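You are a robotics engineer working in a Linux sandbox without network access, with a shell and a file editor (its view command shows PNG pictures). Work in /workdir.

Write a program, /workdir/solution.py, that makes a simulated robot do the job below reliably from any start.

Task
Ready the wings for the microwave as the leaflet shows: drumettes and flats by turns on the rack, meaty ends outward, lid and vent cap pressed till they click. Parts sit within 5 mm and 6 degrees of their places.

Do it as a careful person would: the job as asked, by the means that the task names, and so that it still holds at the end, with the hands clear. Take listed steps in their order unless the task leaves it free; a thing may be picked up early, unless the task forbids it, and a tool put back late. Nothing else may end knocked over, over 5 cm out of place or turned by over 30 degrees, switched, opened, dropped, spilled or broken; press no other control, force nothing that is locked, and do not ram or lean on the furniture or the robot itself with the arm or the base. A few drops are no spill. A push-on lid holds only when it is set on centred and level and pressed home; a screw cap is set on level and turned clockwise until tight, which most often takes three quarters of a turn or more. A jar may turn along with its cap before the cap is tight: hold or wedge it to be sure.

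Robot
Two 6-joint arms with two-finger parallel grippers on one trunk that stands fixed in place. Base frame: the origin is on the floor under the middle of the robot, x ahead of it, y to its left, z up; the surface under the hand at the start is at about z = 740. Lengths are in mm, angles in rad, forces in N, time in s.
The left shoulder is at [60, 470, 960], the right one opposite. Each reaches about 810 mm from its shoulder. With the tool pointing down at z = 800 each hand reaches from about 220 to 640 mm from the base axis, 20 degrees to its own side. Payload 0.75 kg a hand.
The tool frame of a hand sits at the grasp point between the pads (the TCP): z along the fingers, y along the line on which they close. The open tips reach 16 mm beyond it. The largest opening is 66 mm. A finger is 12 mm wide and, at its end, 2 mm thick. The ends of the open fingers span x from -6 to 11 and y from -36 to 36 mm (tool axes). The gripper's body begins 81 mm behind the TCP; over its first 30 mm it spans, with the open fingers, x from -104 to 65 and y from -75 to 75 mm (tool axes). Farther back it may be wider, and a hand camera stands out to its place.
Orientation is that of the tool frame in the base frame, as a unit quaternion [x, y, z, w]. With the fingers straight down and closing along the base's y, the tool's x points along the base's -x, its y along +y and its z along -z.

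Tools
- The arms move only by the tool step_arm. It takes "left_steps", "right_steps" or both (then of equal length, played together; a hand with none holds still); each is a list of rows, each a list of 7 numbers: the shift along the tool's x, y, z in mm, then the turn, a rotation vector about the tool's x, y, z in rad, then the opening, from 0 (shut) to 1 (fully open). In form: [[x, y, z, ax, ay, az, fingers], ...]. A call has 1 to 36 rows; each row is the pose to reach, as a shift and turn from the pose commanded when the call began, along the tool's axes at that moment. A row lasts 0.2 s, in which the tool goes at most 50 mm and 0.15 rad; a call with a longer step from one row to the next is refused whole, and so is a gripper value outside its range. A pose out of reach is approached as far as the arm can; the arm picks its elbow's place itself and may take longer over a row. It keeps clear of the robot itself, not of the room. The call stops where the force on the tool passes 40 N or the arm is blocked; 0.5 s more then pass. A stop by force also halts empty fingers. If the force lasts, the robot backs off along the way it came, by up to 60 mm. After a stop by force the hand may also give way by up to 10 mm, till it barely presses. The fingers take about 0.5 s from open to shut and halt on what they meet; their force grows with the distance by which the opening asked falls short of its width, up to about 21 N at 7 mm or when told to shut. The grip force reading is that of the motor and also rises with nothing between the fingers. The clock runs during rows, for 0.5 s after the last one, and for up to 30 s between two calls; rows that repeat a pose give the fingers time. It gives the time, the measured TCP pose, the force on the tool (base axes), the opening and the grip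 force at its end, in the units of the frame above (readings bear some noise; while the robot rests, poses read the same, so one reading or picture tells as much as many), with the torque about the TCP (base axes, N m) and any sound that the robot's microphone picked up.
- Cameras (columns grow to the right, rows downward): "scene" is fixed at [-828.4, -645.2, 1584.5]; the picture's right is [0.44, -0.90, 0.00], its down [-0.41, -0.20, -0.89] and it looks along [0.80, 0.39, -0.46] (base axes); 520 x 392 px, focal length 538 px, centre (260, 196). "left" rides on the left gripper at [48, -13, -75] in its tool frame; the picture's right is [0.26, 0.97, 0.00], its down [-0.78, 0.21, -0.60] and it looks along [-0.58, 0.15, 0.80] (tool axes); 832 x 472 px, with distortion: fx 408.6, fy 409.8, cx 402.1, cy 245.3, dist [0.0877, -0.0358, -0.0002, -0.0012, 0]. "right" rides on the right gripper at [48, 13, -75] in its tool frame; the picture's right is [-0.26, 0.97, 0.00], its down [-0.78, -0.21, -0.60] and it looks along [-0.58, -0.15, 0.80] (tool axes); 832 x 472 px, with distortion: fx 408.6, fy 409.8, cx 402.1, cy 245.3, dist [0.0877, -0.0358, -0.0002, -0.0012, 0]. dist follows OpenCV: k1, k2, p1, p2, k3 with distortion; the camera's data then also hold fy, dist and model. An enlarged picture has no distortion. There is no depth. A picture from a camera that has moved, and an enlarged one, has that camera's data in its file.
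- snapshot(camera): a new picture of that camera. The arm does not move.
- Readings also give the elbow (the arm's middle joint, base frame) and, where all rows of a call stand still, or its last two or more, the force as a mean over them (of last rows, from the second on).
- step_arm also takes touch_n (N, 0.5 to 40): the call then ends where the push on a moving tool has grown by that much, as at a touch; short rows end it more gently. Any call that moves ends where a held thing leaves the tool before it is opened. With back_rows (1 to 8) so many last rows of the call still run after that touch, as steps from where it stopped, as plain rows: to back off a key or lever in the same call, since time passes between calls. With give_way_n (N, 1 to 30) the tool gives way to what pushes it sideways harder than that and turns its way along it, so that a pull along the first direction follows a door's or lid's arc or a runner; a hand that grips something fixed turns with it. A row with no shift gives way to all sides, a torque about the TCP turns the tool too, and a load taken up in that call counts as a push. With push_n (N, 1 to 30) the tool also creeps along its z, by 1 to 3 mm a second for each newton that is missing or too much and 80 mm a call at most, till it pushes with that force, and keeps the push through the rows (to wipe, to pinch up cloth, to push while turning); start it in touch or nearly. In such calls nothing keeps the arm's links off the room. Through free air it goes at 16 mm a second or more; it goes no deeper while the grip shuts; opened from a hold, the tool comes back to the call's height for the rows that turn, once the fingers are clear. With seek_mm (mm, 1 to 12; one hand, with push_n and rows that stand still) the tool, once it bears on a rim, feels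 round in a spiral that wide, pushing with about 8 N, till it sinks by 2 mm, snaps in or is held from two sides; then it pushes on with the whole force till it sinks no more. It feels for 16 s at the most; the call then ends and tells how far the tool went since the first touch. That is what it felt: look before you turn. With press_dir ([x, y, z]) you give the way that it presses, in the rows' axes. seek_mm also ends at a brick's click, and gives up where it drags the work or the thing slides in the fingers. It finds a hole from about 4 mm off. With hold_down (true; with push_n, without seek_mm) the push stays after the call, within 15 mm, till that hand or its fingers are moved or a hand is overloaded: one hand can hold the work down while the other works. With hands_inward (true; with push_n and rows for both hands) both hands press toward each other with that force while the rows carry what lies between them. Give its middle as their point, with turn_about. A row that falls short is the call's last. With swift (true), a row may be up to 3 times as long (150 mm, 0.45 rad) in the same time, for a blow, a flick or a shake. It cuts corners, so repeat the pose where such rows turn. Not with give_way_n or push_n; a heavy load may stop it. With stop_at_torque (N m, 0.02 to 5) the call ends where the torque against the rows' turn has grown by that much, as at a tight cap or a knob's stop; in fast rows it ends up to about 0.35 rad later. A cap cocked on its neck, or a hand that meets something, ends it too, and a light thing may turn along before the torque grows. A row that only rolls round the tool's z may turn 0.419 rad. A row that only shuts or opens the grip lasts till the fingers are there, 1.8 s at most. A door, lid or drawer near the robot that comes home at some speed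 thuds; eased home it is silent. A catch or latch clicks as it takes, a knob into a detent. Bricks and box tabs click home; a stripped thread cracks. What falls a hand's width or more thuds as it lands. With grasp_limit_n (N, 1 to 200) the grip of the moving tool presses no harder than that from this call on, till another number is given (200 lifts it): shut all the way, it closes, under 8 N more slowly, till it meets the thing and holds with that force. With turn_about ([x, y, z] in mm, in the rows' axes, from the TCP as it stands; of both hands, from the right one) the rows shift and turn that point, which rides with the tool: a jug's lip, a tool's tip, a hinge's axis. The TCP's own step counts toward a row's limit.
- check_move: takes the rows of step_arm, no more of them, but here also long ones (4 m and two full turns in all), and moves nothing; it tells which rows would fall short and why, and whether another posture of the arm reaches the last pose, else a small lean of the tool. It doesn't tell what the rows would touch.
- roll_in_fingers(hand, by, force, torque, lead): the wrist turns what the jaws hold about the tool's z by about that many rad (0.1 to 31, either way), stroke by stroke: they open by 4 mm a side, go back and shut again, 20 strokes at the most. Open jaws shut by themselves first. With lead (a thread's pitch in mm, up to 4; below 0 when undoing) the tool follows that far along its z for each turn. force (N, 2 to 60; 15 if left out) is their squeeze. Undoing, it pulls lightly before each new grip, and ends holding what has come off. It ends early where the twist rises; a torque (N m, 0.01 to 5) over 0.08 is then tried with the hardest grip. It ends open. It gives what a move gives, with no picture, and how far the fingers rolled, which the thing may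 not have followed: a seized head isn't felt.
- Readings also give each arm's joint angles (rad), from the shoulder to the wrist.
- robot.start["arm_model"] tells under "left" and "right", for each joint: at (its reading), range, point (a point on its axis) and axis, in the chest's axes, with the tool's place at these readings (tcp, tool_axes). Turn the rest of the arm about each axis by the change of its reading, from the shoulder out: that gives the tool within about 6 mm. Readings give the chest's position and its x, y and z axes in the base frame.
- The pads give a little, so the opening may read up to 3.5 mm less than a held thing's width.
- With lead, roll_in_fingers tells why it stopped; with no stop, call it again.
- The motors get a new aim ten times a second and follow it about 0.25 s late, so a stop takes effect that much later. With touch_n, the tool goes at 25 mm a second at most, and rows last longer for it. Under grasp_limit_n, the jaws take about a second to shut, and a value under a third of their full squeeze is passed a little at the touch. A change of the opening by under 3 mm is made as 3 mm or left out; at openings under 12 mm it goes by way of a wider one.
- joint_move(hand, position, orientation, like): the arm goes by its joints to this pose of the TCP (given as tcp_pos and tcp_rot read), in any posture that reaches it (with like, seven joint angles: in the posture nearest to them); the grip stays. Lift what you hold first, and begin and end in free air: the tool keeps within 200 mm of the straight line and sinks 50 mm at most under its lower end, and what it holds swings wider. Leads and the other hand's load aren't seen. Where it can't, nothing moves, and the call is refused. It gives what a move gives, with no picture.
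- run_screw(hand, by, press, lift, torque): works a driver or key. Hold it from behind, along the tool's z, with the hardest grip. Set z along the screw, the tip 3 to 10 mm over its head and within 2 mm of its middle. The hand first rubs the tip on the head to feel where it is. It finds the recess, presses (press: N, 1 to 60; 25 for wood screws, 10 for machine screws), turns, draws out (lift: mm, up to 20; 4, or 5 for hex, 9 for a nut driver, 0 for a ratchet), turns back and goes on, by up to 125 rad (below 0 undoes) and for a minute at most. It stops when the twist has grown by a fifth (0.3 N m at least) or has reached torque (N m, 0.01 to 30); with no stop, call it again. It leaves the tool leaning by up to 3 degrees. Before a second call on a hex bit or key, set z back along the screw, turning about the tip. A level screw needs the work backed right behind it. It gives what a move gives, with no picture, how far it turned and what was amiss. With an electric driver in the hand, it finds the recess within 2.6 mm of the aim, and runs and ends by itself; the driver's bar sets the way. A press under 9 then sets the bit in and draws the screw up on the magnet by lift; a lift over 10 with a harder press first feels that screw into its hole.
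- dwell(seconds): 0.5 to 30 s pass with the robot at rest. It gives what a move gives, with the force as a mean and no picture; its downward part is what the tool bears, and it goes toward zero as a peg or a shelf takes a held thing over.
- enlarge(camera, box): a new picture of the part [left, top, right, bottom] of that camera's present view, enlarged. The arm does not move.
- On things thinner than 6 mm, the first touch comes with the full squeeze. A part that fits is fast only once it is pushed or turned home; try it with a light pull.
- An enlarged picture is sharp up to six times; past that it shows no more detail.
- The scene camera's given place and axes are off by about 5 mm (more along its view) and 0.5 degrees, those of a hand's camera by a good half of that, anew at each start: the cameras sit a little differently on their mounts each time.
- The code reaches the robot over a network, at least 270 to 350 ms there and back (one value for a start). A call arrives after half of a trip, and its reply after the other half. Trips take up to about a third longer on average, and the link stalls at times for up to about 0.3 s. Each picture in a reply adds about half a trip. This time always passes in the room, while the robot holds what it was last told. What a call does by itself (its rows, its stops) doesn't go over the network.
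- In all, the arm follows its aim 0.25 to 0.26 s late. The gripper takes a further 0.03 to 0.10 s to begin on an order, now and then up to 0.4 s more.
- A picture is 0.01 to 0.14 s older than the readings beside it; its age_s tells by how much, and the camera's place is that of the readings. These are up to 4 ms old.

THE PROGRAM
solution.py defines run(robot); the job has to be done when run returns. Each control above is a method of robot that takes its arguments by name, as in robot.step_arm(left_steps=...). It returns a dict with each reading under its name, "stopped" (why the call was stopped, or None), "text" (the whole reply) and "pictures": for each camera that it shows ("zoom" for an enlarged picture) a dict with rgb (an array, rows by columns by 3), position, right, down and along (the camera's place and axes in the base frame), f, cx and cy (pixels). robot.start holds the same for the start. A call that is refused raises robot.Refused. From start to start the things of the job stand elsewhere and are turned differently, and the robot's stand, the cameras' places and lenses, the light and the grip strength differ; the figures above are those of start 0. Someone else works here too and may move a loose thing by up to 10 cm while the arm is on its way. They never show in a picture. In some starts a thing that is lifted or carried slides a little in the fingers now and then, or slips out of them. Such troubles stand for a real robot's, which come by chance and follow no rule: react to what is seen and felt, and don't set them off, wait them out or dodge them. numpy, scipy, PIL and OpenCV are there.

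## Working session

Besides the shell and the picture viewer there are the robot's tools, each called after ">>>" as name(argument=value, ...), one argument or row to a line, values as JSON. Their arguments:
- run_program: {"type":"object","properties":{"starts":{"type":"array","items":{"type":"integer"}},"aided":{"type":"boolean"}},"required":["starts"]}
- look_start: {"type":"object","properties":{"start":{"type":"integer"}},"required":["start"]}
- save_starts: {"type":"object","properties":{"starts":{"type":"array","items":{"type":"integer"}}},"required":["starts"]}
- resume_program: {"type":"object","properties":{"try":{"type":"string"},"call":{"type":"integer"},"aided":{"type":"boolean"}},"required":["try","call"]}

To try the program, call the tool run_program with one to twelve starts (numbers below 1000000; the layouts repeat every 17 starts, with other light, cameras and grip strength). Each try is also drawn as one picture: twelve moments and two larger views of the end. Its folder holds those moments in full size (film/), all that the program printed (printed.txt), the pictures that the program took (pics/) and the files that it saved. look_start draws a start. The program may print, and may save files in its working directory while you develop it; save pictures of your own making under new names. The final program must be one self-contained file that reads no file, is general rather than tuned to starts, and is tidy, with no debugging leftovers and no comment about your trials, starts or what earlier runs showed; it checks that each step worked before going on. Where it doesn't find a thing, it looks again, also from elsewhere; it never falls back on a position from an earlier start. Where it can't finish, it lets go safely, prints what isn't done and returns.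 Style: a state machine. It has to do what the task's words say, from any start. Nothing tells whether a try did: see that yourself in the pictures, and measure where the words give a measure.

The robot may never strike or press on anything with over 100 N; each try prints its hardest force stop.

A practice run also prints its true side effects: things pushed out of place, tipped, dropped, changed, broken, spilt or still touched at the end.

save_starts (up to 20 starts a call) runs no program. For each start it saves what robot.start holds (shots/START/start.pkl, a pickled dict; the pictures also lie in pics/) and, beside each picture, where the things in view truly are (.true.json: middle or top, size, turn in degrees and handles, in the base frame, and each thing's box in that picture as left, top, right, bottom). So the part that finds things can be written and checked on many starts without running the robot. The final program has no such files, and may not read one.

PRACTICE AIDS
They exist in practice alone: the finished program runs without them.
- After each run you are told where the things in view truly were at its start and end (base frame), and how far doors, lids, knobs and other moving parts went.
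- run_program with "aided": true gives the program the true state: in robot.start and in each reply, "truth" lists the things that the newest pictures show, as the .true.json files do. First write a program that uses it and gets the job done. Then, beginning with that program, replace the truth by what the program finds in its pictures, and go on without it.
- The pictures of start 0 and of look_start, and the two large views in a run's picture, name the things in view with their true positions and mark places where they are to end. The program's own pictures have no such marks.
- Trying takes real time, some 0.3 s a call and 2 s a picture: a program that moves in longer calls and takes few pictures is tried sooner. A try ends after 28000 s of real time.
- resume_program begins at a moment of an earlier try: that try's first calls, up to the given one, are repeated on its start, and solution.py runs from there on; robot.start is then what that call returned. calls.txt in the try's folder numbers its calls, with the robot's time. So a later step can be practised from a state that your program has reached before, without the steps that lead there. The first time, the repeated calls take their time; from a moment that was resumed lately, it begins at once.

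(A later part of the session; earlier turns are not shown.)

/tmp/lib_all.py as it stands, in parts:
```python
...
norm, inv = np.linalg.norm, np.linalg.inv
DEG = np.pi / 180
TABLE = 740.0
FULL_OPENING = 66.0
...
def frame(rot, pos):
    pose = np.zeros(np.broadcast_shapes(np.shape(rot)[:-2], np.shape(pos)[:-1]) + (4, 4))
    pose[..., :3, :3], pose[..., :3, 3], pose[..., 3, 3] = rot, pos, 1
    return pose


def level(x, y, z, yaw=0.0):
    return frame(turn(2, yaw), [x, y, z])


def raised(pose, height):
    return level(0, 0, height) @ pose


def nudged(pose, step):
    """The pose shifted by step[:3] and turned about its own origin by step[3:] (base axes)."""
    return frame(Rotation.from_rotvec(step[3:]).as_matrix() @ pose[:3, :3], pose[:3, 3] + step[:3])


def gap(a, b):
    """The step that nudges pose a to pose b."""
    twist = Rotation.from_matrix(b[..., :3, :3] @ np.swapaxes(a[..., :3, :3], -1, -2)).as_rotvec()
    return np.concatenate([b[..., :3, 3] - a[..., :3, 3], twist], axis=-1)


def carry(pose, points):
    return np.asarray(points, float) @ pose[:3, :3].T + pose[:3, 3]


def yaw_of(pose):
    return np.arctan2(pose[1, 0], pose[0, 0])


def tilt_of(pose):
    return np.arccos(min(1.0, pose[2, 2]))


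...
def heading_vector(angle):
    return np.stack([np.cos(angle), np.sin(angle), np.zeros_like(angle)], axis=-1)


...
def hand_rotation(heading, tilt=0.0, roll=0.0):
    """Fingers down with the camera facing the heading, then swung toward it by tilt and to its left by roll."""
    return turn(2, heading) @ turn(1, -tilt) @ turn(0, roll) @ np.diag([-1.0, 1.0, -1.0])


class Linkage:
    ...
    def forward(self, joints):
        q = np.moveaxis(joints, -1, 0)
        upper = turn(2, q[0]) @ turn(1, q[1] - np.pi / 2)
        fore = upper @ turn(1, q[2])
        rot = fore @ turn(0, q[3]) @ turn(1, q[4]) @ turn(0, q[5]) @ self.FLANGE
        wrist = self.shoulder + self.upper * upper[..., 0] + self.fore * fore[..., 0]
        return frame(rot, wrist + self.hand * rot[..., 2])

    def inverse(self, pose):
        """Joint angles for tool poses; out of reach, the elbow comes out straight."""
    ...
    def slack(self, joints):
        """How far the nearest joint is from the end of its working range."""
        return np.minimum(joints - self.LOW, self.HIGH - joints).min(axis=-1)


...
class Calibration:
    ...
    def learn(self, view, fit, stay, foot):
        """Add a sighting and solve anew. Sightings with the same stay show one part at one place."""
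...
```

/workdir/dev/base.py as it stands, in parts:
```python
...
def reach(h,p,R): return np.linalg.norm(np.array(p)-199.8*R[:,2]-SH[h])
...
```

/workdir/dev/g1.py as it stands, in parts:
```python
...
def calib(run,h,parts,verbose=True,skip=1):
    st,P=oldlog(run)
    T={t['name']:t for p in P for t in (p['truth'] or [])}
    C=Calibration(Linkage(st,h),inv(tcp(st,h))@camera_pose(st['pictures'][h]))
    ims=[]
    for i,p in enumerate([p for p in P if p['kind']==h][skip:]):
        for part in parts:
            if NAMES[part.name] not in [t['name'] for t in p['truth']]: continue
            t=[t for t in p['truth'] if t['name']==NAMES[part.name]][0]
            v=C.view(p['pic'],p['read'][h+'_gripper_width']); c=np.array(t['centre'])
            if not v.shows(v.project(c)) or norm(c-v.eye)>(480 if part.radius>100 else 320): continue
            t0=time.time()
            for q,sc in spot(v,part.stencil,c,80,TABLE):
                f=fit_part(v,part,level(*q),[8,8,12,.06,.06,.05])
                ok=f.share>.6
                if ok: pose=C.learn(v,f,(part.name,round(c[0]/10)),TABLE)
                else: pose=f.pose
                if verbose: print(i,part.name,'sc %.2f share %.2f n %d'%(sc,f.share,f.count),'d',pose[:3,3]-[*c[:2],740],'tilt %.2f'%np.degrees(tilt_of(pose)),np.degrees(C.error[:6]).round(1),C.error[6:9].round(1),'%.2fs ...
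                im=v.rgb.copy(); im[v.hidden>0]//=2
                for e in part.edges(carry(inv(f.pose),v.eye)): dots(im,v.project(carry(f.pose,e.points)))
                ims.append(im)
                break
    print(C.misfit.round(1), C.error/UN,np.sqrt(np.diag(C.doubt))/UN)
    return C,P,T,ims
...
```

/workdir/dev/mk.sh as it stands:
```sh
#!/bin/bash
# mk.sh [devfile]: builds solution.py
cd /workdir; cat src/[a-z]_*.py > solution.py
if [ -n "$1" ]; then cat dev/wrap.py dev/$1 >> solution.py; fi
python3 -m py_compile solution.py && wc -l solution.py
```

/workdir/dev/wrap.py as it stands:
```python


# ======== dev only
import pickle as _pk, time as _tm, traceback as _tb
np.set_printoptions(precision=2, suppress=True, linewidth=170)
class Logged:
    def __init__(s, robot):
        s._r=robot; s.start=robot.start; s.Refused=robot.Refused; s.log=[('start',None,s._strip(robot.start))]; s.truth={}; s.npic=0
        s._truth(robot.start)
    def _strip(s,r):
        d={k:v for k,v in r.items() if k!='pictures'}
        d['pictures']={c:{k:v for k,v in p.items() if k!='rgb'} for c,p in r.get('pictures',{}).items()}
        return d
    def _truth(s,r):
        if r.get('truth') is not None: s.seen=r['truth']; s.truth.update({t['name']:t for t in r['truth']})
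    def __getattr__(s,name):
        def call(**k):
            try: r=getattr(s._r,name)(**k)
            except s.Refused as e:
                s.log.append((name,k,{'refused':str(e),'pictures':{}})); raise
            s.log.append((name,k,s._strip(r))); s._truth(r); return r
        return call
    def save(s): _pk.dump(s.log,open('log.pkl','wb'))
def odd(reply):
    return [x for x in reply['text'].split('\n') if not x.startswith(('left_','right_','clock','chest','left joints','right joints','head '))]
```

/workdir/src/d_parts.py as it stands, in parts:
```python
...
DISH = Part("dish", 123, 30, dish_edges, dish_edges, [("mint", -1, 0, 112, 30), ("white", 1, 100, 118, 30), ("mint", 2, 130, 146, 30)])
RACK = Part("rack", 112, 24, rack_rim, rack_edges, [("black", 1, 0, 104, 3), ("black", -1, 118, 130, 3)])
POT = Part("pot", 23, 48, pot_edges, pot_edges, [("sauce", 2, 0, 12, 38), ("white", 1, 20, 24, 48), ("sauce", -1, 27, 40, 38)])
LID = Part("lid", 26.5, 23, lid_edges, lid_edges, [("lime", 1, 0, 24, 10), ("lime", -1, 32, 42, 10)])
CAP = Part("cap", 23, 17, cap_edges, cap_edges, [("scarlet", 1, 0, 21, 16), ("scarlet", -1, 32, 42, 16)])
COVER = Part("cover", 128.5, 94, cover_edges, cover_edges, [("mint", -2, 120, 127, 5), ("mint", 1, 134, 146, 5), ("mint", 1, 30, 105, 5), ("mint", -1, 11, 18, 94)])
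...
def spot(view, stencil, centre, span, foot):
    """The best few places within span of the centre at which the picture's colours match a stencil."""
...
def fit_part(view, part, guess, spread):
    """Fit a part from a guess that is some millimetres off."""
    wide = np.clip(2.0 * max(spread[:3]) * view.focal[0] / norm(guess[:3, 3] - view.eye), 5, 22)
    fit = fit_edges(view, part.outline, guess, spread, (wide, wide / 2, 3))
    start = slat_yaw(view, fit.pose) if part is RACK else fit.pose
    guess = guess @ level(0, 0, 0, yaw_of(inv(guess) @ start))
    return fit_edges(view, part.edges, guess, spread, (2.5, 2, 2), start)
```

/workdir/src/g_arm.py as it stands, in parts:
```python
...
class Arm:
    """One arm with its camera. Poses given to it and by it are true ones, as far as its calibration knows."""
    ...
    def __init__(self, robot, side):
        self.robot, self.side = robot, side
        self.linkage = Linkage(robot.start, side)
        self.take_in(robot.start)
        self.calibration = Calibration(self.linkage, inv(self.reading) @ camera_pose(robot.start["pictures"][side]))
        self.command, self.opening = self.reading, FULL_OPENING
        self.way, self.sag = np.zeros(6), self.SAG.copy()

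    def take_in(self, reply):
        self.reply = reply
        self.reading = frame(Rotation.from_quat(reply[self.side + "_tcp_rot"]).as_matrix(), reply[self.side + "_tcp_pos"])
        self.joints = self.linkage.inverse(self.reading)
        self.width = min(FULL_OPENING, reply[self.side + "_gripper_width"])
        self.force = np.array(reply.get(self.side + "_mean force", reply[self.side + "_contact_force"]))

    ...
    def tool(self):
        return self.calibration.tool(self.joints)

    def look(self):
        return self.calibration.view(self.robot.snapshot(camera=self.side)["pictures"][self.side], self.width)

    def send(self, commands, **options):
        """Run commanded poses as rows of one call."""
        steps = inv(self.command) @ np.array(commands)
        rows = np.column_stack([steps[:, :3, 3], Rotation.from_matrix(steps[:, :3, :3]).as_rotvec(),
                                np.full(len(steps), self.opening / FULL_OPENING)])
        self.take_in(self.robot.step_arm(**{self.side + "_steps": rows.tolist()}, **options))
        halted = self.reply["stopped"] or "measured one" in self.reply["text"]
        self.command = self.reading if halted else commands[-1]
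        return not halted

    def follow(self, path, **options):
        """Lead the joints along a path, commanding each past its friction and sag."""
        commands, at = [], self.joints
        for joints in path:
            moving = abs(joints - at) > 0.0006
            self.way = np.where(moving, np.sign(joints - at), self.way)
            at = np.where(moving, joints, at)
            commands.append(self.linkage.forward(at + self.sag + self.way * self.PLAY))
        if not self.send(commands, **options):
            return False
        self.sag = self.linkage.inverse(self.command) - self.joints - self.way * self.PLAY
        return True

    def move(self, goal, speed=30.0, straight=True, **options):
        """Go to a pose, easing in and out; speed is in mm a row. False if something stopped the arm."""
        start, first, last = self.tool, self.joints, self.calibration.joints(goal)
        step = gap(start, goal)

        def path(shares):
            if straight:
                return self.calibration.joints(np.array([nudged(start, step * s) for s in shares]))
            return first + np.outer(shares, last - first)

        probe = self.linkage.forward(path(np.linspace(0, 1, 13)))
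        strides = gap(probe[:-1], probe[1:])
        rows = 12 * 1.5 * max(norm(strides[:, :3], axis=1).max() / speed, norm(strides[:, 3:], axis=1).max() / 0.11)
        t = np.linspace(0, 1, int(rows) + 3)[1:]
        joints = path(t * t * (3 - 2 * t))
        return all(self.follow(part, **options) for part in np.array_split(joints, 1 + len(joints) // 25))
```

View /tmp/a.png

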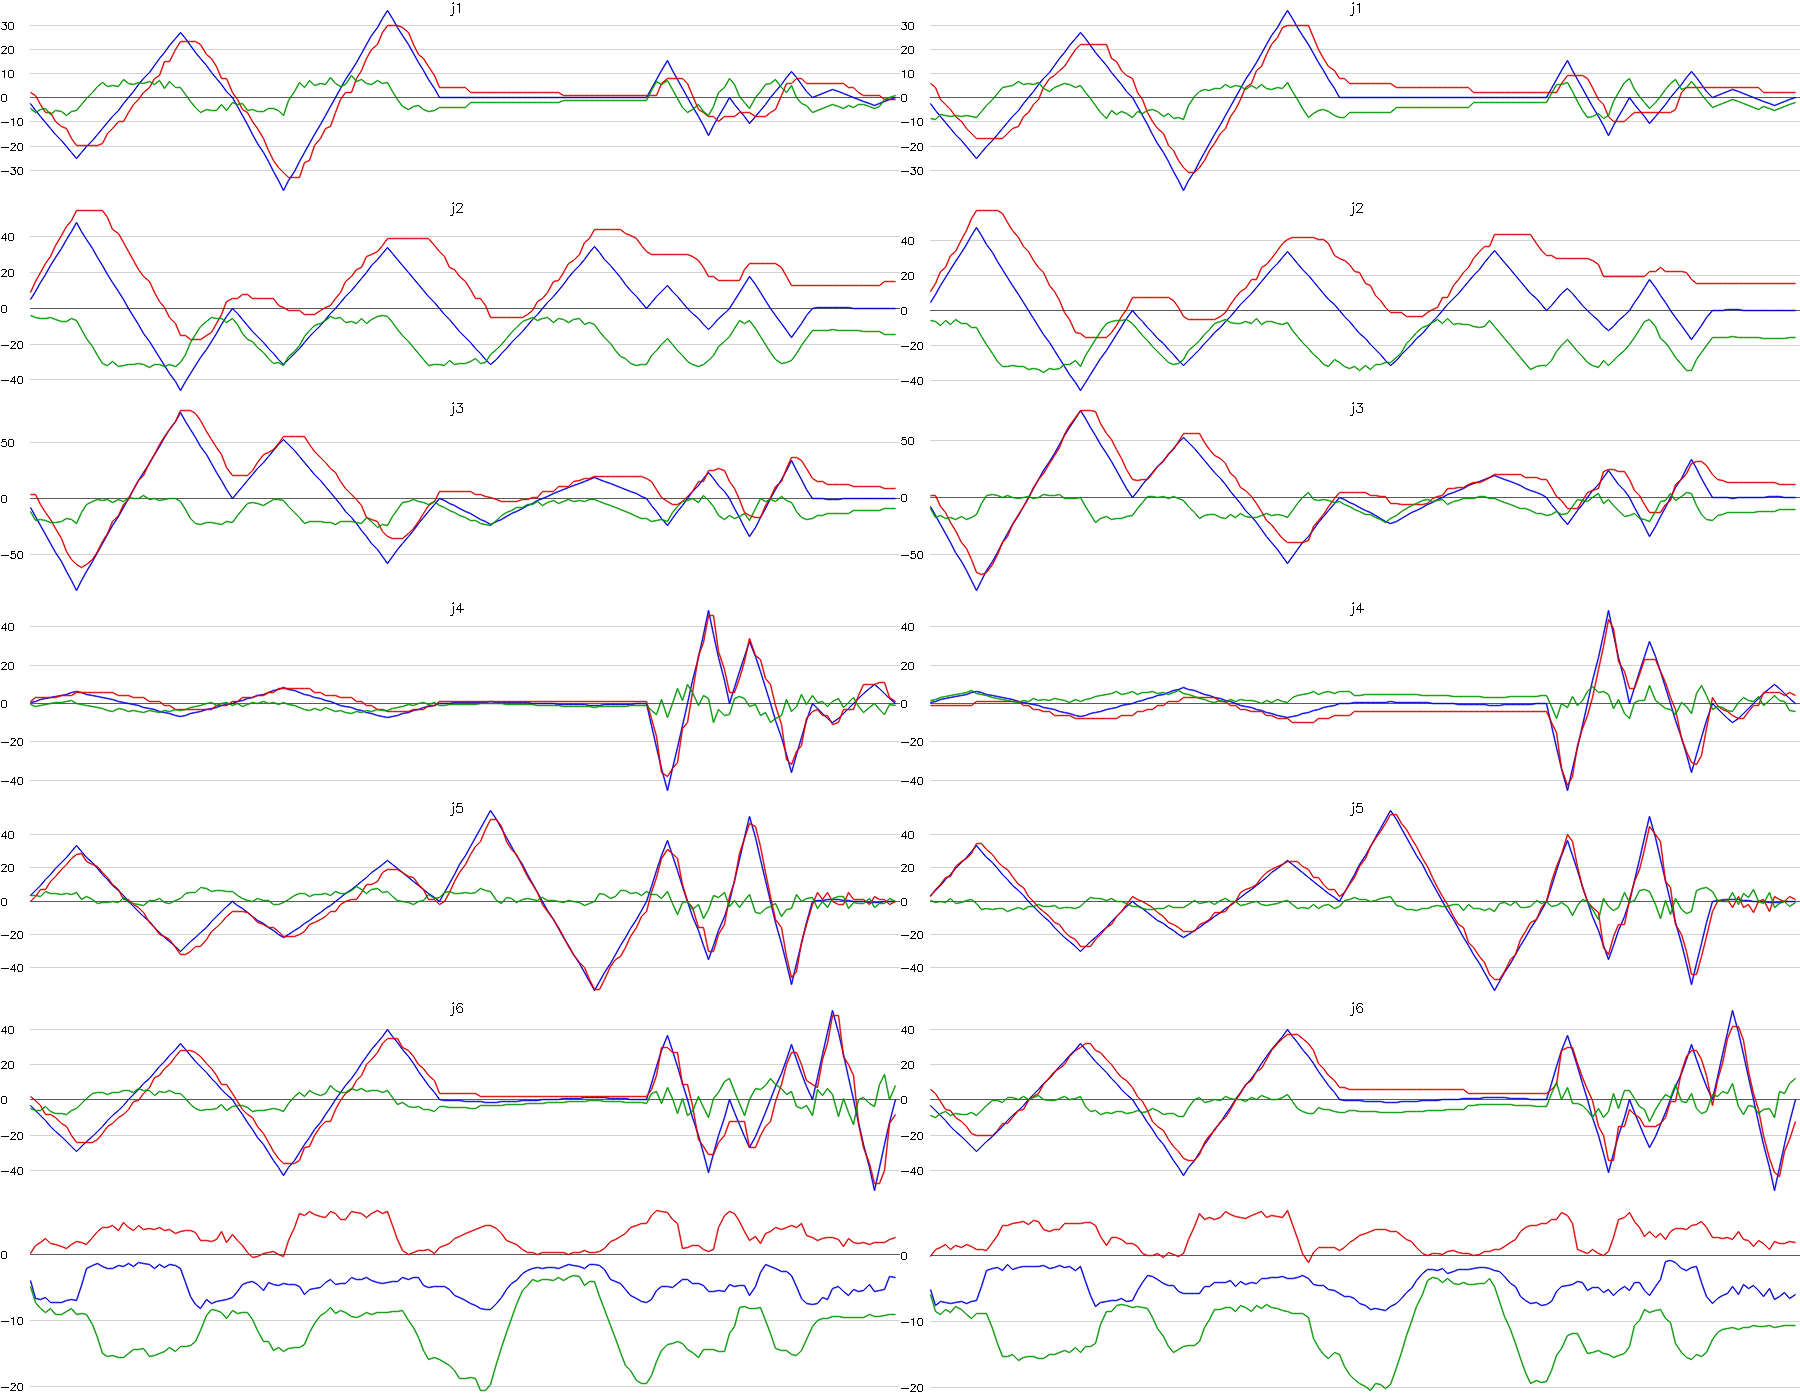

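```bash
cd /workdir/src; python3 - <<'E'
s=open('g_arm.py').read()
a=s.index('    def send(')
s=s[:a]+'''    def send(self, commands, **options):
        """Run commanded poses as the rows of one call. False if the call was cut short."""
        steps = inv(self.command) @ np.array(commands)
        rows = np.column_stack([steps[:, :3, 3], Rotation.from_matrix(steps[:, :3, :3]).as_rotvec(),
                                np.full(len(steps), self.opening / FULL_OPENING)])
        self.take_in(self.robot.step_arm(**{self.side + "_steps": rows.round(6).tolist()}, **options))
        if self.reply["stopped"] or "measured one" in self.reply["text"] or "push_n" in options:
            self.command, self.in_step = self.reading, False
            return not self.reply["stopped"]
        self.command = commands[-1]
        return True

    def get_in_step(self):
        """In free air, give the arm an absolute command, so that later rows start from a known one."""
        if not self.in_step:
            self.command = self.linkage.forward(self.joints + self.SAG)
            self.take_in(self.robot.joint_move(hand=self.side, position=self.command[:3, 3].tolist(),
                                               orientation=Rotation.from_matrix(self.command[:3, :3]).as_quat().tolist()))
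            self.sag, self.in_step = self.SAG.copy(), True

    def response(self, command, joints):
        """Where friction and gravity leave the joints under a command."""
        aim = self.linkage.inverse(command) - self.sag
        return np.clip(joints, aim - self.PLAY, aim + self.PLAY)

    def run(self, commands, **options):
        expected = self.joints
        for command in commands:
            expected = self.response(command, expected)
        done = self.send(commands, **options)
        if done:
            self.sag += 0.8 * (expected - self.joints)
        return done

    def move(self, goal, speed=30.0, straight=True):
        """Go to a pose, easing in and out, each joint led past its friction; speed is in mm a row."""
        start, first, last = self.tool, self.joints, self.calibration.joints(goal)
        step = gap(start, goal)

        def path(shares):
            if straight:
                return self.calibration.joints(np.array([nudged(start, step * s) for s in shares]))
            return first + np.outer(shares, last - first)

        probe = self.linkage.forward(path(np.linspace(0, 1, 13)))
        strides = gap(probe[:-1], probe[1:])
        rows = 12 * 1.5 * max(norm(strides[:, :3], axis=1).max() / speed, norm(strides[:, 3:], axis=1).max() / 0.11)
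        t = np.linspace(0, 1, int(rows) + 3)[1:]
        lead, at, aims = np.clip(self.linkage.inverse(self.command) - self.sag - first, -self.PLAY, self.PLAY), first, []
        for joints in path(t * t * (3 - 2 * t)):
            lead = np.clip(lead + 4 * (joints - at), -self.PLAY, self.PLAY)
            aims.append(joints + self.sag + lead)
            at = joints
        return all(self.run(self.linkage.forward(part)) for part in np.array_split(aims, 1 + len(aims) // 25))

    def shift(self, goal, stride=4.0, point=(0, 0, 0), **options):
        """Bring a point of the tool to a place by rows without a turn, which the arm follows most finely."""
        command, joints, commands = self.command.copy(), self.joints, []
        start = carry(self.tool, point)
        for place in np.linspace(start, goal, int(norm(goal - start) / stride) + 3)[1:]:
            for _ in range(12):
                command[:3, 3] += place - carry(self.calibration.tool(self.response(command, joints)), point)
            joints = self.response(command, joints)
            commands.append(command.copy())
        return all(self.run(part, **options) for part in np.array_split(commands, 1 + len(commands) // 36))
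'''
s=s.replace('''        self.way, self.sag = np.zeros(6), self.SAG.copy()
''','''        self.sag, self.in_step = self.SAG.copy(), False
''')
open('g_arm.py','w').write(s)
E
cd ../dev; cat > u1.py <<'E'
def run(robot):
    r=Logged(robot); rng=np.random.default_rng(1)
    try:
        for side,base in (('right',[430,-100,880]),('left',[450,60,880])):
            A=Arm(r,side); E=[]; A.get_in_step()
            hd={'right':.7,'left':-.7}[side]
            A.move(frame(hand_rotation(hd),base),straight=False)
            for i in range(12):
                goal=frame(hand_rotation(hd+rng.uniform(-.3,.3),rng.uniform(0,.2)),np.array(base)+rng.uniform(-25,25,3))
                e=[]
                A.move(raised(goal,50),straight=False); e.append(gap(raised(goal,50),A.tool))
                A.move(goal,15); e.append(gap(goal,A.tool))
                for k in range(3):
                    goal=raised(goal,-3)
                    A.shift(goal[:3,3]); e.append(gap(goal,A.tool))
                goal=raised(goal,-20)
                A.shift(goal[:3,3]); e.append(gap(goal,A.tool))
                E.append(e)
            E=np.array(E); print(side,'rms xy',np.sqrt((E[...,:2]**2).sum(-1).mean(0)),'max',norm(E[...,:2],axis=-1).max(0),'z',np.sqrt((E[...,2]**2).mean(0)),'rot',np.degrees(np.sqrt((E[...,3:]**2).sum(-1).mean(0))),A.sag*1000)
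            A.move(frame(hand_rotation(0),[330,{'right':-400,'left':400}[side],1000]),straight=False)
    finally: r.save()
E
./mk.sh u1.py
```

```text
591 solution.py
```

>>> run_program(
  starts=[5],
  aided=true,
)

```text
start 5: the program ran to its end; ended at 273 s after 150 calls; force stops 0; side effects: none; picture: runs/013_start5/film.png
truly, at the start (base frame, mm): round baking dish middle [547.0, 30.0, 755.0], turned 74.0 degrees; crisping rack middle [708.0, 340.0, 752.0], turned -90.0 degrees; barbecue drumette middle [425.0, 435.0, 762.0], turned 4.0 degrees; honey wing flat middle [518.0, 371.0, 760.0], turned -3.0 degrees; barbecue drumette middle [424.0, 243.0, 762.0], turned 178.0 degrees; honey wing flat middle [518.0, 307.0, 760.0], turned 2.0 degrees; barbecue drumette middle [423.0, 371.0, 762.0], turned -177.0 degrees; honey wing flat middle [517.0, 435.0, 760.0], turned -5.0 degrees; barbecue drumette middle [425.0, 307.0, 762.0], turned 5.0 degrees; honey wing flat middle [519.0, 243.0, 760.0], turned 176.0 degrees; sauce pot middle [383.0, -174.0, 764.0], turned -66.0 degrees; splash cover middle [615.0, -302.0, 787.0], turned 108.0 degrees; sauce pot lid middle [380.0, -359.0, 751.0], turned -117.0 degrees; vent cap middle [364.0, -446.0, 748.0], turned 69.0 degrees; wing pan middle [471.0, 339.0, 747.0], turned -90.0 degrees
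truly, at the end (base frame, mm): round baking dish middle [547.0, 30.0, 755.0], turned 74.0 degrees; crisping rack middle [708.0, 340.0, 752.0], turned -90.0 degrees; barbecue drumette middle [425.0, 435.0, 762.0], turned 4.0 degrees; honey wing flat middle [518.0, 371.0, 760.0], turned -3.0 degrees; barbecue drumette middle [424.0, 243.0, 762.0], turned 178.0 degrees; honey wing flat middle [518.0, 307.0, 760.0], turned 2.0 degrees; barbecue drumette middle [423.0, 371.0, 762.0], turned -177.0 degrees; honey wing flat middle [517.0, 435.0, 760.0], turned -5.0 degrees; barbecue drumette middle [425.0, 307.0, 762.0], turned 5.0 degrees; honey wing flat middle [519.0, 243.0, 760.0], turned 176.0 degrees; sauce pot middle [470.0, -150.0, 764.0], turned -67.0 degrees; splash cover middle [615.0, -302.0, 787.0], turned 108.0 degrees; sauce pot lid middle [380.0, -359.0, 751.0], turned -117.0 degrees; vent cap middle [364.0, -446.0, 748.0], turned 69.0 degrees; wing pan middle [471.0, 339.0, 747.0], turned -90.0 degrees
right rms xy [1.88 1.49 1.78 1.29 0.9  1.05] max [3.61 2.21 2.61 2.51 2.02 1.49] z [1.38 1.76 1.31 1.38 1.04 0.97] rot [0.52 0.43 0.88 1.04 0.88 0.47] [ -0.11 -22.47 -11.16   0.87  -0.32   0.52]
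left rms xy [1.32 1.52 1.64 1.13 1.66 1.41] max [2.31 3.08 2.82 1.81 2.36 1.98] z [3.2  1.72 1.2  1.45 2.1  1.6 ] rot [0.5  0.46 0.75 1.09 1.06 0.68] [  0.45 -21.46 -17.44   0.87   4.2    2.65]
```

```bash
cd /workdir/dev; cat > u2.py <<'E'
def run(robot):
    r=Logged(robot)
    try:
        A=Arm(r,'right'); A.get_in_step(); hd=.75
        base=frame(hand_rotation(hd),[420,-130,880])
        rad=heading_vector(np.array(hd)); tan=np.cross([0,0,1],rad)
        def lag(): return (A.linkage.inverse(A.command)-np.array(A.reply['right_joint angles'])[[0,1,3,4,5,6]]-[0,.1963,-.1963,0,0,0])*1e3
        for name,d in (('tan',tan),('rad',rad)):
          for step,rows in ((.2,1),(.5,1),(1,1),(3,1),(3,6)):
            A.move(level(*(-d*35))@base,straight=False); A.send([level(*(d*k*2))@A.command for k in range(1,9)]); Ls=[]
            for i in range(14):
                A.send([level(*(d*step*k/rows))@A.command for k in range(1,rows+1)]); Ls.append(lag())
            Ls=np.array(Ls); print(name,step,rows,'mean',Ls.mean(0),'sd',Ls.std(0),'sd diff',np.diff(Ls,axis=0).std(0))
        for step in (.0002,.001,.003,.01):
            A.move(base); Ls=[]
            A.send([nudged(A.command,np.r_[0,0,0,0,0,.03])])
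            for i in range(14):
                A.send([nudged(A.command,np.r_[0,0,0,0,0,step])]); Ls.append(lag())
            Ls=np.array(Ls); print('rot',step,'mean',Ls.mean(0),'sd',Ls.std(0),'sd diff',np.diff(Ls,axis=0).std(0))
    finally: r.save()
E
./mk.sh u2.py
```

```text
590 solution.py
```

>>> run_program(
  starts=[2],
  aided=true,
)

```text
start 2: the program ran to its end; ended at 289 s after 225 calls; force stops 0; side effects: none; picture: runs/014_start2/film.png
truly, at the start (base frame, mm): round baking dish middle [399.0, -95.0, 755.0], turned -180.0 degrees; crisping rack middle [627.0, 172.0, 752.0], turned -83.0 degrees; barbecue drumette middle [313.0, 295.0, 762.0], turned -2.0 degrees; honey wing flat middle [399.0, 222.0, 760.0], turned -9.0 degrees; barbecue drumette middle [292.0, 105.0, 762.0], turned 172.0 degrees; honey wing flat middle [393.0, 158.0, 760.0], turned -4.0 degrees; barbecue drumette middle [306.0, 232.0, 762.0], turned 177.0 degrees; honey wing flat middle [406.0, 286.0, 760.0], turned -11.0 degrees; barbecue drumette middle [300.0, 168.0, 762.0], turned -1.0 degrees; honey wing flat middle [387.0, 94.0, 760.0], turned 170.0 degrees; sauce pot middle [394.0, -284.0, 764.0], turned -22.0 degrees; splash cover middle [615.0, -439.0, 787.0], turned 3.0 degrees; sauce pot lid middle [418.0, -414.0, 751.0], turned 90.0 degrees; vent cap middle [363.0, -536.0, 748.0], turned -4.0 degrees; wing pan middle [350.0, 195.0, 747.0], turned -96.0 degrees
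truly, at the end (base frame, mm): round baking dish middle [399.0, -95.0, 755.0], turned -180.0 degrees; crisping rack middle [627.0, 172.0, 752.0], turned -83.0 degrees; barbecue drumette middle [313.0, 295.0, 762.0], turned -2.0 degrees; honey wing flat middle [399.0, 222.0, 760.0], turned -9.0 degrees; barbecue drumette middle [292.0, 105.0, 762.0], turned 172.0 degrees; honey wing flat middle [393.0, 158.0, 760.0], turned -4.0 degrees; barbecue drumette middle [306.0, 232.0, 762.0], turned 177.0 degrees; honey wing flat middle [406.0, 286.0, 760.0], turned -11.0 degrees; barbecue drumette middle [300.0, 168.0, 762.0], turned -1.0 degrees; honey wing flat middle [387.0, 94.0, 760.0], turned 170.0 degrees; sauce pot middle [394.0, -284.0, 764.0], turned -22.0 degrees; splash cover middle [615.0, -439.0, 787.0], turned 3.0 degrees; sauce pot lid middle [418.0, -414.0, 751.0], turned 90.0 degrees; vent cap middle [363.0, -536.0, 748.0], turned -4.0 degrees; wing pan middle [350.0, 195.0, 747.0], turned -96.0 degrees
tan 0.2 1 mean [  5.52 -15.33  -4.79  -0.69  -4.65   4.64] sd [0.68 0.1  0.17 0.52 0.66 1.64] sd diff [0.74 0.   0.   0.27 0.53 0.  ]
tan 0.5 1 mean [  4.38 -33.53  -1.18  -3.1   -6.86   2.54] sd [1.07 1.42 0.77 0.15 0.65 0.87] sd diff [1.57 0.74 0.57 0.   0.78 1.21]
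tan 1 1 mean [  2.37 -12.64  -7.57   4.48  -0.92   1.97] sd [1.11 0.87 0.48 0.25 0.21 1.2 ] sd diff [1.46 0.52 0.05 0.   0.02 1.23]
tan 3 1 mean [  5.77 -22.89 -10.05  -1.26   1.62   9.35] sd [0.95 1.38 2.3  0.42 1.2  1.09] sd diff [1.1  0.56 1.25 0.   1.12 1.46]
tan 3 6 mean [  6.16 -15.64  -4.06  -4.96  -7.15  11.31] sd [0.96 0.7  1.22 0.58 0.9  1.05] sd diff [1.   0.41 0.53 0.27 1.05 1.07]
rad 0.2 1 mean [ -0.72  -7.67 -16.28  -1.17   0.31   3.44] sd [0.7  1.33 2.46 0.   0.82 0.  ] sd diff [0.53 1.19 1.89 0.   0.92 0.  ]
rad 0.5 1 mean [  0.87  -6.22 -17.53  -0.08   0.12  -3.12] sd [0.07 1.85 2.95 0.52 1.44 0.11] sd diff [0.   1.66 2.61 0.53 1.61 0.  ]
rad 1 1 mean [ -3.43  -5.07 -19.76   1.04   2.33  -2.83] sd [0.   1.22 2.88 0.01 1.65 0.03] sd diff [0.   1.86 3.8  0.   1.83 0.  ]
rad 3 1 mean [  4.34  -6.12 -17.31  -5.6    0.01   1.96] sd [1.08 1.52 2.14 0.05 1.61 0.46] sd diff [0.53 2.14 2.53 0.   1.98 0.  ]
rad 3 6 mean [ -3.12  -7.66 -14.32  -0.42  -3.98  -1.82] sd [0.07 2.1  2.85 0.06 1.96 0.76] sd diff [0.   3.1  4.18 0.   3.17 0.53]
rot 0.0002 mean [  2.22 -26.45  -7.88  -2.04  -3.39  -4.75] sd [1.01 1.12 0.35 0.93 0.01 0.75] sd diff [0.53 0.58 0.39 0.53 0.   0.53]
rot 0.001 mean [ -5.32 -10.44 -12.17   3.02  -0.16  -8.  ] sd [0.45 1.   0.97 0.14 0.91 1.65] sd diff [0.27 0.53 0.53 0.   0.78 1.07]
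rot 0.003 mean [ -1.8  -16.51  -7.2    0.89  -0.61  -6.02] sd [0.06 0.06 2.67 0.15 2.18 1.91] sd diff [0.   0.   1.01 0.   1.38 2.28]
rot 0.01 mean [ -0.45 -19.05  -8.88   1.85  -3.55  -6.84] sd [0.73 0.69 0.92 2.95 2.45 3.12] sd diff [0.   0.53 0.54 2.4  3.66 3.72]
```

```bash
cd /workdir/src; cat >> g_arm.py <<'E'

    def grip(self, opening):
        self.opening = opening
        return self.send([self.command] * 3)

    def bearing(self, point):
        return np.arctan2(*(np.asarray(point)[:2] - self.linkage.shoulder[:2])[::-1])

    def strain(self, poses):
        """A cost for poses (last but two axis: poses needed together) that is infinite out of reach."""
        joints = self.calibration.joints(poses)
        cost = (np.maximum(0, 0.62 - joints[..., 2]) * 4) ** 2 + 0.02 * joints[..., 5] ** 2
        return np.where(self.linkage.slack(joints) > 0, cost, np.inf).max(axis=-1)

    def travel(self, goal, height, speed=42.0):
        """Rise to a height if need be, cross over, and come down to the goal."""
        self.rise(height)
        self.get_in_step()
        above = raised(goal, max(0, height - goal[2, 3]))
        return self.move(above, speed, straight=False) and (height <= goal[2, 3] or self.move(goal, speed / 2))

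    def rise(self, height):
        if self.tool[2, 3] < height - 8:
            self.move(raised(self.tool, height - self.tool[2, 3]))

    def vantages(self, target, distance, heading, tilt, roll=0.0):
        """Tool poses from which the camera has the target above the fingertips in its picture."""
        rot = hand_rotation(self.bearing(target) + heading, tilt, roll)
        sight = carry(self.calibration.mount, np.multiply.outer(distance, [0, -0.26, 0.966]))
        return frame(rot, target - np.einsum("...ij,...j->...i", rot, sight))
E
cat > h_bench.py <<'E'


# ---------------------------------------------------------------- seeing and handling parts

class Setback(Exception):
    """A step did not work this time."""


CLEAR = TABLE + 150
PAD = np.array([2.0, 0, 7])


def options(*ranges):
    return np.array(list(itertools.product(*ranges)), float).T


def in_the_open(poses, height=CLEAR):
    x, z = poses[..., 0, 3], poses[..., 2, 3]
    return (z > height) & (x > 170) & (x < 660)


class Bench:
    """What the arms know of the things on the table, and how they look at them."""

    def __init__(self, robot):
        self.robot = robot
        self.left, self.right = Arm(robot, "left"), Arm(robot, "right")
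        self.places, self.stays, self.new_stay = {}, {}, itertools.count()
        self.feet = {}

    def park(self, arm):
        shoulder = arm.linkage.shoulder
        goal = frame(hand_rotation(0.0), shoulder + [270, -0.1 * shoulder[1], 30])
        if norm(gap(arm.tool, goal)[:3]) > 40:
            arm.travel(goal, CLEAR)

    def use(self, arm):
        self.park(self.right if arm is self.left else self.left)
        return arm

    def look_at(self, arm, target, distance, heading=0.0, tilt=-0.1):
        """Look from the reachable pose that comes nearest to the wished one."""
        distances, headings, tilts = options(distance * np.array([1, 1.15, 1.3, 1.5, 1.8]),
                                             np.arange(-2.4, 2.41, 0.3), np.arange(-0.4, 0.71, 0.1))
        poses = arm.vantages(np.asarray(target, float), distances, headings, tilts)
        cost = arm.strain(poses[:, None]) + 3 * (distances / distance - 1) + 0.3 * (headings - heading) ** 2 + 3 * (tilts - tilt) ** 2
        cost[~in_the_open(poses)] = np.inf
        if not np.isfinite(cost.min()):
            return None
        arm.travel(poses[np.argmin(cost)], CLEAR)
        return arm.look()

    def sight(self, arm, view, part, near, span):
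        """The part's pose if the picture shows it within span of a place. The calibration learns from it."""
        foot = self.feet.get(part, TABLE)
        loose = 1 + 7 * (len(arm.calibration.sightings) < 4)
        for place, _ in spot(view, part.stencil, near, span, foot):
            fit = fit_part(view, part, level(*place), [5 + loose, 5 + loose, 1.5 * loose, 0.008 * loose, 0.008 * loose, 0.05])
            if fit.share > 0.6 and fit.count > 20:
                stay, before = self.stays.get((arm, part), (None, np.full(3, np.inf)))
                if norm(fit.pose[:2, 3] - before[:2]) > 4 + 4 * loose:
                    stay = next(self.new_stay)
                pose = arm.calibration.learn(view, fit, stay, foot)
                rise = (view.eye - pose[:3, 3] - [0, 0, part.height / 2])
                place = pose[:3, 3] + rise * (foot - pose[2, 3]) / rise[2]
                self.stays[arm, part] = stay, place
                self.places[part] = level(*place, yaw_of(pose))
                return self.places[part]
        return None

    def find(self, arm, part):
        """Look where the part was last seen, then all over the arm's side of the table."""
        distance = 360 if part.radius > 100 else 230
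        side = np.sign(arm.linkage.shoulder[1])
        spots = [(x, side * y) for x, y in ((520, 200), (330, 200), (330, 460), (560, 460), (330, -50), (560, -50))]
        for place in [None] + spots:
            if place is not None:
                view = self.look_at(arm, [*place, TABLE], 450)
                if view is None or self.sight(arm, view, part, place, 330) is None:
                    continue
            for heading in (0.0, 0.7) if part in self.places else ():
                near = self.places[part][:3, 3]
                view = self.look_at(arm, near + [0, 0, part.height / 2], distance, heading)
                if view is not None and self.sight(arm, view, part, near, 140) is not None:
                    return self.places[part]
        raise Setback(f"the {part.name} is not to be seen")

    def calibrate(self, arm, part, count=8):
        """Look at a large part from postures that differ as much as they can."""
        self.find(arm, part)
        distances, headings, tilts, rolls = options((250, 320, 390), np.arange(-1.5, 1.51, 0.25),
                                                    np.arange(-0.4, 0.51, 0.15), (-0.35, 0, 0.35))
        tried = [arm.joints]
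        for _ in range(count):
            near = self.places[part][:3, 3]
            poses = arm.vantages(near, distances, headings, tilts, rolls)
            poses = poses[np.isfinite(arm.strain(poses[:, None])) & in_the_open(poses)]
            apart = norm((arm.calibration.joints(poses)[:, None] - tried) * [2, 1, 1, 1, 1, 0.7], axis=-1).min(axis=1)
            arm.travel(poses[np.argmax(apart)], CLEAR)
            tried.append(arm.joints)
            self.sight(arm, arm.look(), part, near, 140)
E
sed -i 's/^Part = namedtuple.*/class Part:\n    def __init__(self, name, radius, height, outline, edges, stencil):\n        self.name, self.radius, self.height = name, radius, height\n        self.outline, self.edges, self.stencil = outline, edges, stencil\n\n/' d_parts.py
cd ../dev; cat >> wrap.py <<'E'
NAMES={'dish':'round baking dish','rack':'crisping rack','pot':'sauce pot','lid':'sauce pot lid','cap':'vent cap','cover':'splash cover'}
UN=np.repeat([DEG,1,DEG,1,DEG],[6,3,3,1,2])
def spy(cls,name,fn):
    f=getattr(cls,name)
    def g(*a,**k):
        r=f(*a,**k); fn(r,*a,**k); return r
    setattr(cls,name,g)
def tru(r,part):
    t=r.truth.get(NAMES[part.name]); return np.array([*t['centre'][:2],t['foot_top_z'][0],t['tilt']]) if t else None
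E
cat > u3.py <<'E'
def heading_of(tool): return np.arctan2(-tool[0,1],tool[1,1])
def run(robot):
    r=Logged(robot); B=Bench(r); L,R=B.left,B.right
    def show(res,s,arm,view,part,near,span):
        print(len(r.log),'sight',arm.side,part.name,None if res is None else (res[:3,3]-tru(r,part)[:3],arm.calibration.misfit[-1].round(1)))
    spy(Bench,'sight',show)
    def held(arm,part,grip):
        v=arm.look(); f=fit_part(v,part,v.tool@grip,[3,3,3,.06,.06,.06]); g=inv(v.tool)@f.pose
        print(len(r.log),'  held',part.name,'share %.2f n %d'%(f.share,f.count),gap(grip,g)/[1,1,1,DEG,DEG,DEG],'pos',f.pose[:3,3],'tilt %.1f'%np.degrees(tilt_of(f.pose)),'true',tru(r,part),'w',arm.width)
        return (g if f.share>.5 else grip),v
    def pick(arm,part,z,opening,dest):
        p=B.find(arm,part)
        for tilt in np.arange(0,.75,.05):
            P=[frame(hand_rotation(arm.bearing(x),tilt),x+[0,0,z+h])@level(*-PAD) for x in (p[:3,3],dest) for h in (0,60)]
            if arm.strain(np.array(P))<.4: break
        print('tilt',tilt)
        G=lambda p:frame(hand_rotation(arm.bearing(p[:3,3]),tilt),p[:3,3]+[0,0,z])@level(*-PAD)
        for k in range(2):
            arm.travel(raised(G(p),55)@level(15,0,0),CLEAR if k==0 else 0); q=B.sight(arm,arm.look(),part,p[:3,3],120)
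            if q is None: break
            d=norm(q[:3,3]-p[:3,3]); p=q
            if d<10: break
        arm.grip(opening)
        arm.move(raised(G(p),30),15); arm.shift(G(p)[:3,3]); print('  at grasp',gap(G(p),arm.tool)/[1,1,1,DEG,DEG,DEG]); arm.look()
        grip=inv(arm.tool)@p; grip[1,3]=0
        arm.grip(0); print('  width',arm.width); grip,_=held(arm,part,grip)
        arm.move(raised(arm.tool,50),15); grip,_=held(arm,part,grip)
        return grip
    def tool_for(grip,place,heading):
        return level(*place,heading-heading_of(inv(grip)))@inv(grip)
    def hover(arm,part,grip,dest,h,top):
        t=tool_for(grip,dest+[0,0,h],arm.bearing(dest))
        arm.travel(raised(t,25),top+(t[2,3]-dest[2]-h),30); grip,v=held(arm,part,grip)
        arm.move(tool_for(grip,dest+[0,0,h],arm.bearing(dest)),10); grip,v=held(arm,part,grip)
        return grip,v
    def lower(arm,part,grip,dest):
        for h in (dest,):
            arm.shift(h,point=grip[:3,3]); print('  lowered',(arm.tool@grip)[:3,3]-dest,'F',arm.force,odd(arm.reply))
        return held(arm,part,grip)[0]
    def release(arm,part,opening=66):
        arm.grip(opening); arm.move(raised(arm.tool,70),15); arm.grip(66); arm.look(); print('  released',tru(r,part),odd(arm.reply))
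    try:
        B.calibrate(B.use(L),RACK); print(L.calibration.error/UN,np.sqrt(np.diag(L.calibration.doubt))/UN)
        B.calibrate(B.use(R),DISH); print(R.calibration.error/UN,np.sqrt(np.diag(R.calibration.doubt))/UN)
        d=B.find(B.use(L),DISH)[:3,3]+[0,0,4]
        g=pick(L,RACK,17,66,d); g,v=hover(L,RACK,g,d,32,TABLE+70); lower(L,RACK,g,d-[0,0,1.5]); release(L,RACK)
        B.feet[RACK]=tru(r,RACK)[2]; B.places[RACK]=level(*d)
        d=B.find(B.use(R),RACK)[:3,3]+[0,0,3]
        print('MARK pot',len(r.log))
        g=pick(R,POT,38,66,d); g,v=hover(R,POT,g,d,27,TABLE+60); lower(R,POT,g,d-[0,0,1.5]); release(R,POT)
        B.feet[POT]=tru(r,POT)[2]; B.places[POT]=level(*d)
        d=B.find(R,POT)[:3,3]+[0,0,41]
        print('MARK lid',len(r.log))
        g=pick(R,LID,20,40,d); g,v=hover(R,LID,g,d,14,TABLE+80); g=lower(R,LID,g,d)
        for n in (8,16,25):
            R.send([R.command]*8,push_n=n); print('  push',n,(R.tool@g)[:3,3]-d,R.force,odd(R.reply)); held(R,LID,g)
        release(R,LID,40)
        d=B.find(R,DISH)[:3,3]+[0,0,21.6]
        print('MARK cover',len(r.log))
        g=pick(R,COVER,84,60,d); g,v=hover(R,COVER,g,d,14,TABLE+90); lower(R,COVER,g,d-[0,0,1.5]); release(R,COVER)
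        for hd in (0,.7): B.look_at(R,d+[0,0,94],200,hd)
        B.look_at(R,d+[0,0,40],380)
        t=tru(r,COVER); d=d+(t-tru(r,DISH))[:3]*[1,1,0]; d[2]=t[2]+94-14
        print('MARK cap',len(r.log))
        g=pick(R,CAP,12,66,d); g,v=hover(R,CAP,g,d,22,TABLE+140); g=lower(R,CAP,g,d+[0,0,3])
        for n in (8,16,25):
            R.send([R.command]*8,push_n=n); print('  push',n,(R.tool@g)[:3,3]-d,R.force,odd(R.reply)); held(R,CAP,g)
        release(R,CAP)
        B.look_at(R,d,220,0,.4)
    except Exception: _tb.print_exc()
    finally: r.save()
E
./mk.sh u3.py
```

```text
786 solution.py
```

>>> run_program(
  starts=[7],
  aided=true,
)

```text
start 7: the program ran to its end; ended at 437 s after 226 calls; force stops 0; side effects: none; picture: runs/015_start7/film.png
truly, at the start (base frame, mm): round baking dish middle [406.0, -82.0, 755.0], turned 89.0 degrees; crisping rack middle [676.0, 185.0, 752.0], turned -81.0 degrees; barbecue drumette middle [298.0, 330.0, 762.0], turned 7.0 degrees; honey wing flat middle [394.0, 272.0, 760.0], turned 0.0 degrees; barbecue drumette middle [307.0, 139.0, 762.0], turned -179.0 degrees; honey wing flat middle [397.0, 208.0, 760.0], turned 5.0 degrees; barbecue drumette middle [300.0, 267.0, 762.0], turned -174.0 degrees; honey wing flat middle [391.0, 336.0, 760.0], turned -2.0 degrees; barbecue drumette middle [305.0, 202.0, 762.0], turned 8.0 degrees; honey wing flat middle [402.0, 144.0, 760.0], turned 179.0 degrees; sauce pot middle [283.0, -341.0, 764.0], turned -84.0 degrees; splash cover middle [568.0, -363.0, 787.0], turned -91.0 degrees; sauce pot lid middle [369.0, -341.0, 751.0], turned 59.0 degrees; vent cap middle [380.0, -440.0, 748.0], turned 57.0 degrees; wing pan middle [349.0, 237.0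, 747.0], turned -87.0 degrees
truly, at the end (base frame, mm): round baking dish middle [408.0, -79.0, 755.0], turned 89.0 degrees; crisping rack middle [411.0, -75.0, 757.0], turned -115.0 degrees; barbecue drumette middle [298.0, 330.0, 762.0], turned 7.0 degrees; honey wing flat middle [394.0, 272.0, 760.0], turned 0.0 degrees; barbecue drumette middle [307.0, 139.0, 762.0], turned -179.0 degrees; honey wing flat middle [397.0, 208.0, 760.0], turned 5.0 degrees; barbecue drumette middle [300.0, 267.0, 762.0], turned -174.0 degrees; honey wing flat middle [391.0, 336.0, 760.0], turned -2.0 degrees; barbecue drumette middle [305.0, 202.0, 762.0], turned 8.0 degrees; honey wing flat middle [402.0, 144.0, 760.0], turned 179.0 degrees; sauce pot middle [411.0, -75.0, 773.0], turned -64.0 degrees; splash cover middle [409.0, -78.0, 809.0], turned -54.0 degrees; sauce pot lid middle [411.0, -75.0, 802.0], turned 84.0 degrees; vent cap middle [409.0, -78.0, 854.0], turned 106.0 degrees; wing pan middle [349.0, 237.0, 747.0], turned -87.0 degrees
d cover share 0.94 n 108 [-0.23 -0.43 -0.1   0.06  0.04 -0.  ] pos [ 558.69 -370.19  739.65] tilt 0.1 true [ 568. -363.  740.    0.] w 37.5
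172   held cover share 0.66 n 76 [-0.23  0.   -0.02 -0.   -0.19  0.03] pos [ 558.37 -371.1   788.61] tilt 0.2 true [ 569. -364.  788.    0.] w 37.5
176   held cover share 0.83 n 95 [-0.02  0.05 -0.1  -0.03 -0.05 -0.01] pos [396.99 -86.75 800.75] tilt 0.1 true [405. -82. 801.   0.] w 37.5
178   held cover share 0.70 n 80 [-0.03 -0.02  0.09  0.01  0.   -0.  ] pos [399.3  -84.98 774.93] tilt 0.5 true [407. -80. 775.   0.] w 37.5
  lowered [0.42 0.29 1.1 ] F [1.6 0.7 3.7] []
180   held cover share 0.48 n 55 [-0.31 -0.12  0.31  0.07 -0.07 -0.  ] pos [400.24 -84.24 761.12] tilt 0.2 true [408. -79. 762.   0.] w 37.5
  released [408. -79. 762.   0.] []
MARK cap 190
192 sight right cap None
194 sight right cap (array([-11.68,  -4.37,   0.  ]), np.float64(0.2))
196 sight right cap (array([-11.32,  -5.32,   0.  ]), np.float64(1.4))
tilt 0.0
199 sight right cap (array([-11.17,  -5.32,   0.  ]), np.float64(1.1))
  at grasp [-2.1  -0.39 -0.6   0.07 -0.94  0.54]
  width 44.0
205   held cap share 0.89 n 17 [-1.06 -0.09 -0.48  1.41 -0.95 -0.05] pos [ 370.09 -450.85  740.78] tilt 1.8 true [ 381. -446.  741.    1.] w 44.0
207   held cap share 0.85 n 17 [-0.1  -0.05  0.33  1.08 -1.27 -0.05] pos [ 373.31 -450.39  793.43] tilt 3.7 true [ 384. -445.  794.    1.] w 44.0
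210   held cap share 0.69 n 18 [-0.8  -0.4   1.   -1.83 -1.32 -0.08] pos [397.73 -83.71 880.86] tilt 2.5 true [405. -80. 882.   5.] w 44.0
212   held cap share 0.87 n 20 [ 0.63  0.16 -0.63  0.77 -0.21 -0.  ] pos [398.41 -84.94 862.29] tilt 0.8 true [406. -80. 863.   4.] w 44.0
  lowered [ 0.29 -0.45 -0.9 ] F [ 1.8 -0.3  2.7] []
214   held cap share 0.85 n 22 [-0.88 -0.27  0.71 -1.87 -1.94 -0.04] pos [400.37 -83.62 843.55] tilt 2.0 true [407. -79. 846.   2.] w 43.7
  push 8 [ 1.56  0.93 -0.33] [ 1.06 -0.36  9.03] []
216   held cap share 0.75 n 21 [-0.63 -0.18  0.55 -2.18  0.47 -0.19] pos [401.61 -82.22 841.34] tilt 3.6 true [408. -78. 845.   2.] w 43.7
  push 16 [ 2.46  1.28 -1.27] [ 0.3  -1.18 16.79] ['heard: snap']
218   held cap share 0.74 n 20 [-0.48 -0.22 -0.2  -2.17 -0.03 -0.48] pos [402.15 -81.9  841.09] tilt 4.0 true [408. -78. 845.   0.] w 43.7
  push 25 [ 3.47  2.71 -5.21] [-1.95 -4.19 23.2 ] []
220   held cap share 0.69 n 18 [ 1.44 -0.16 -4.24 -0.99 -0.61 -0.2 ] pos [402.32 -81.87 841.12] tilt 4.3 true [408. -78. 845.   0.] w 43.4
  released [409. -78. 845.   0.] []
```

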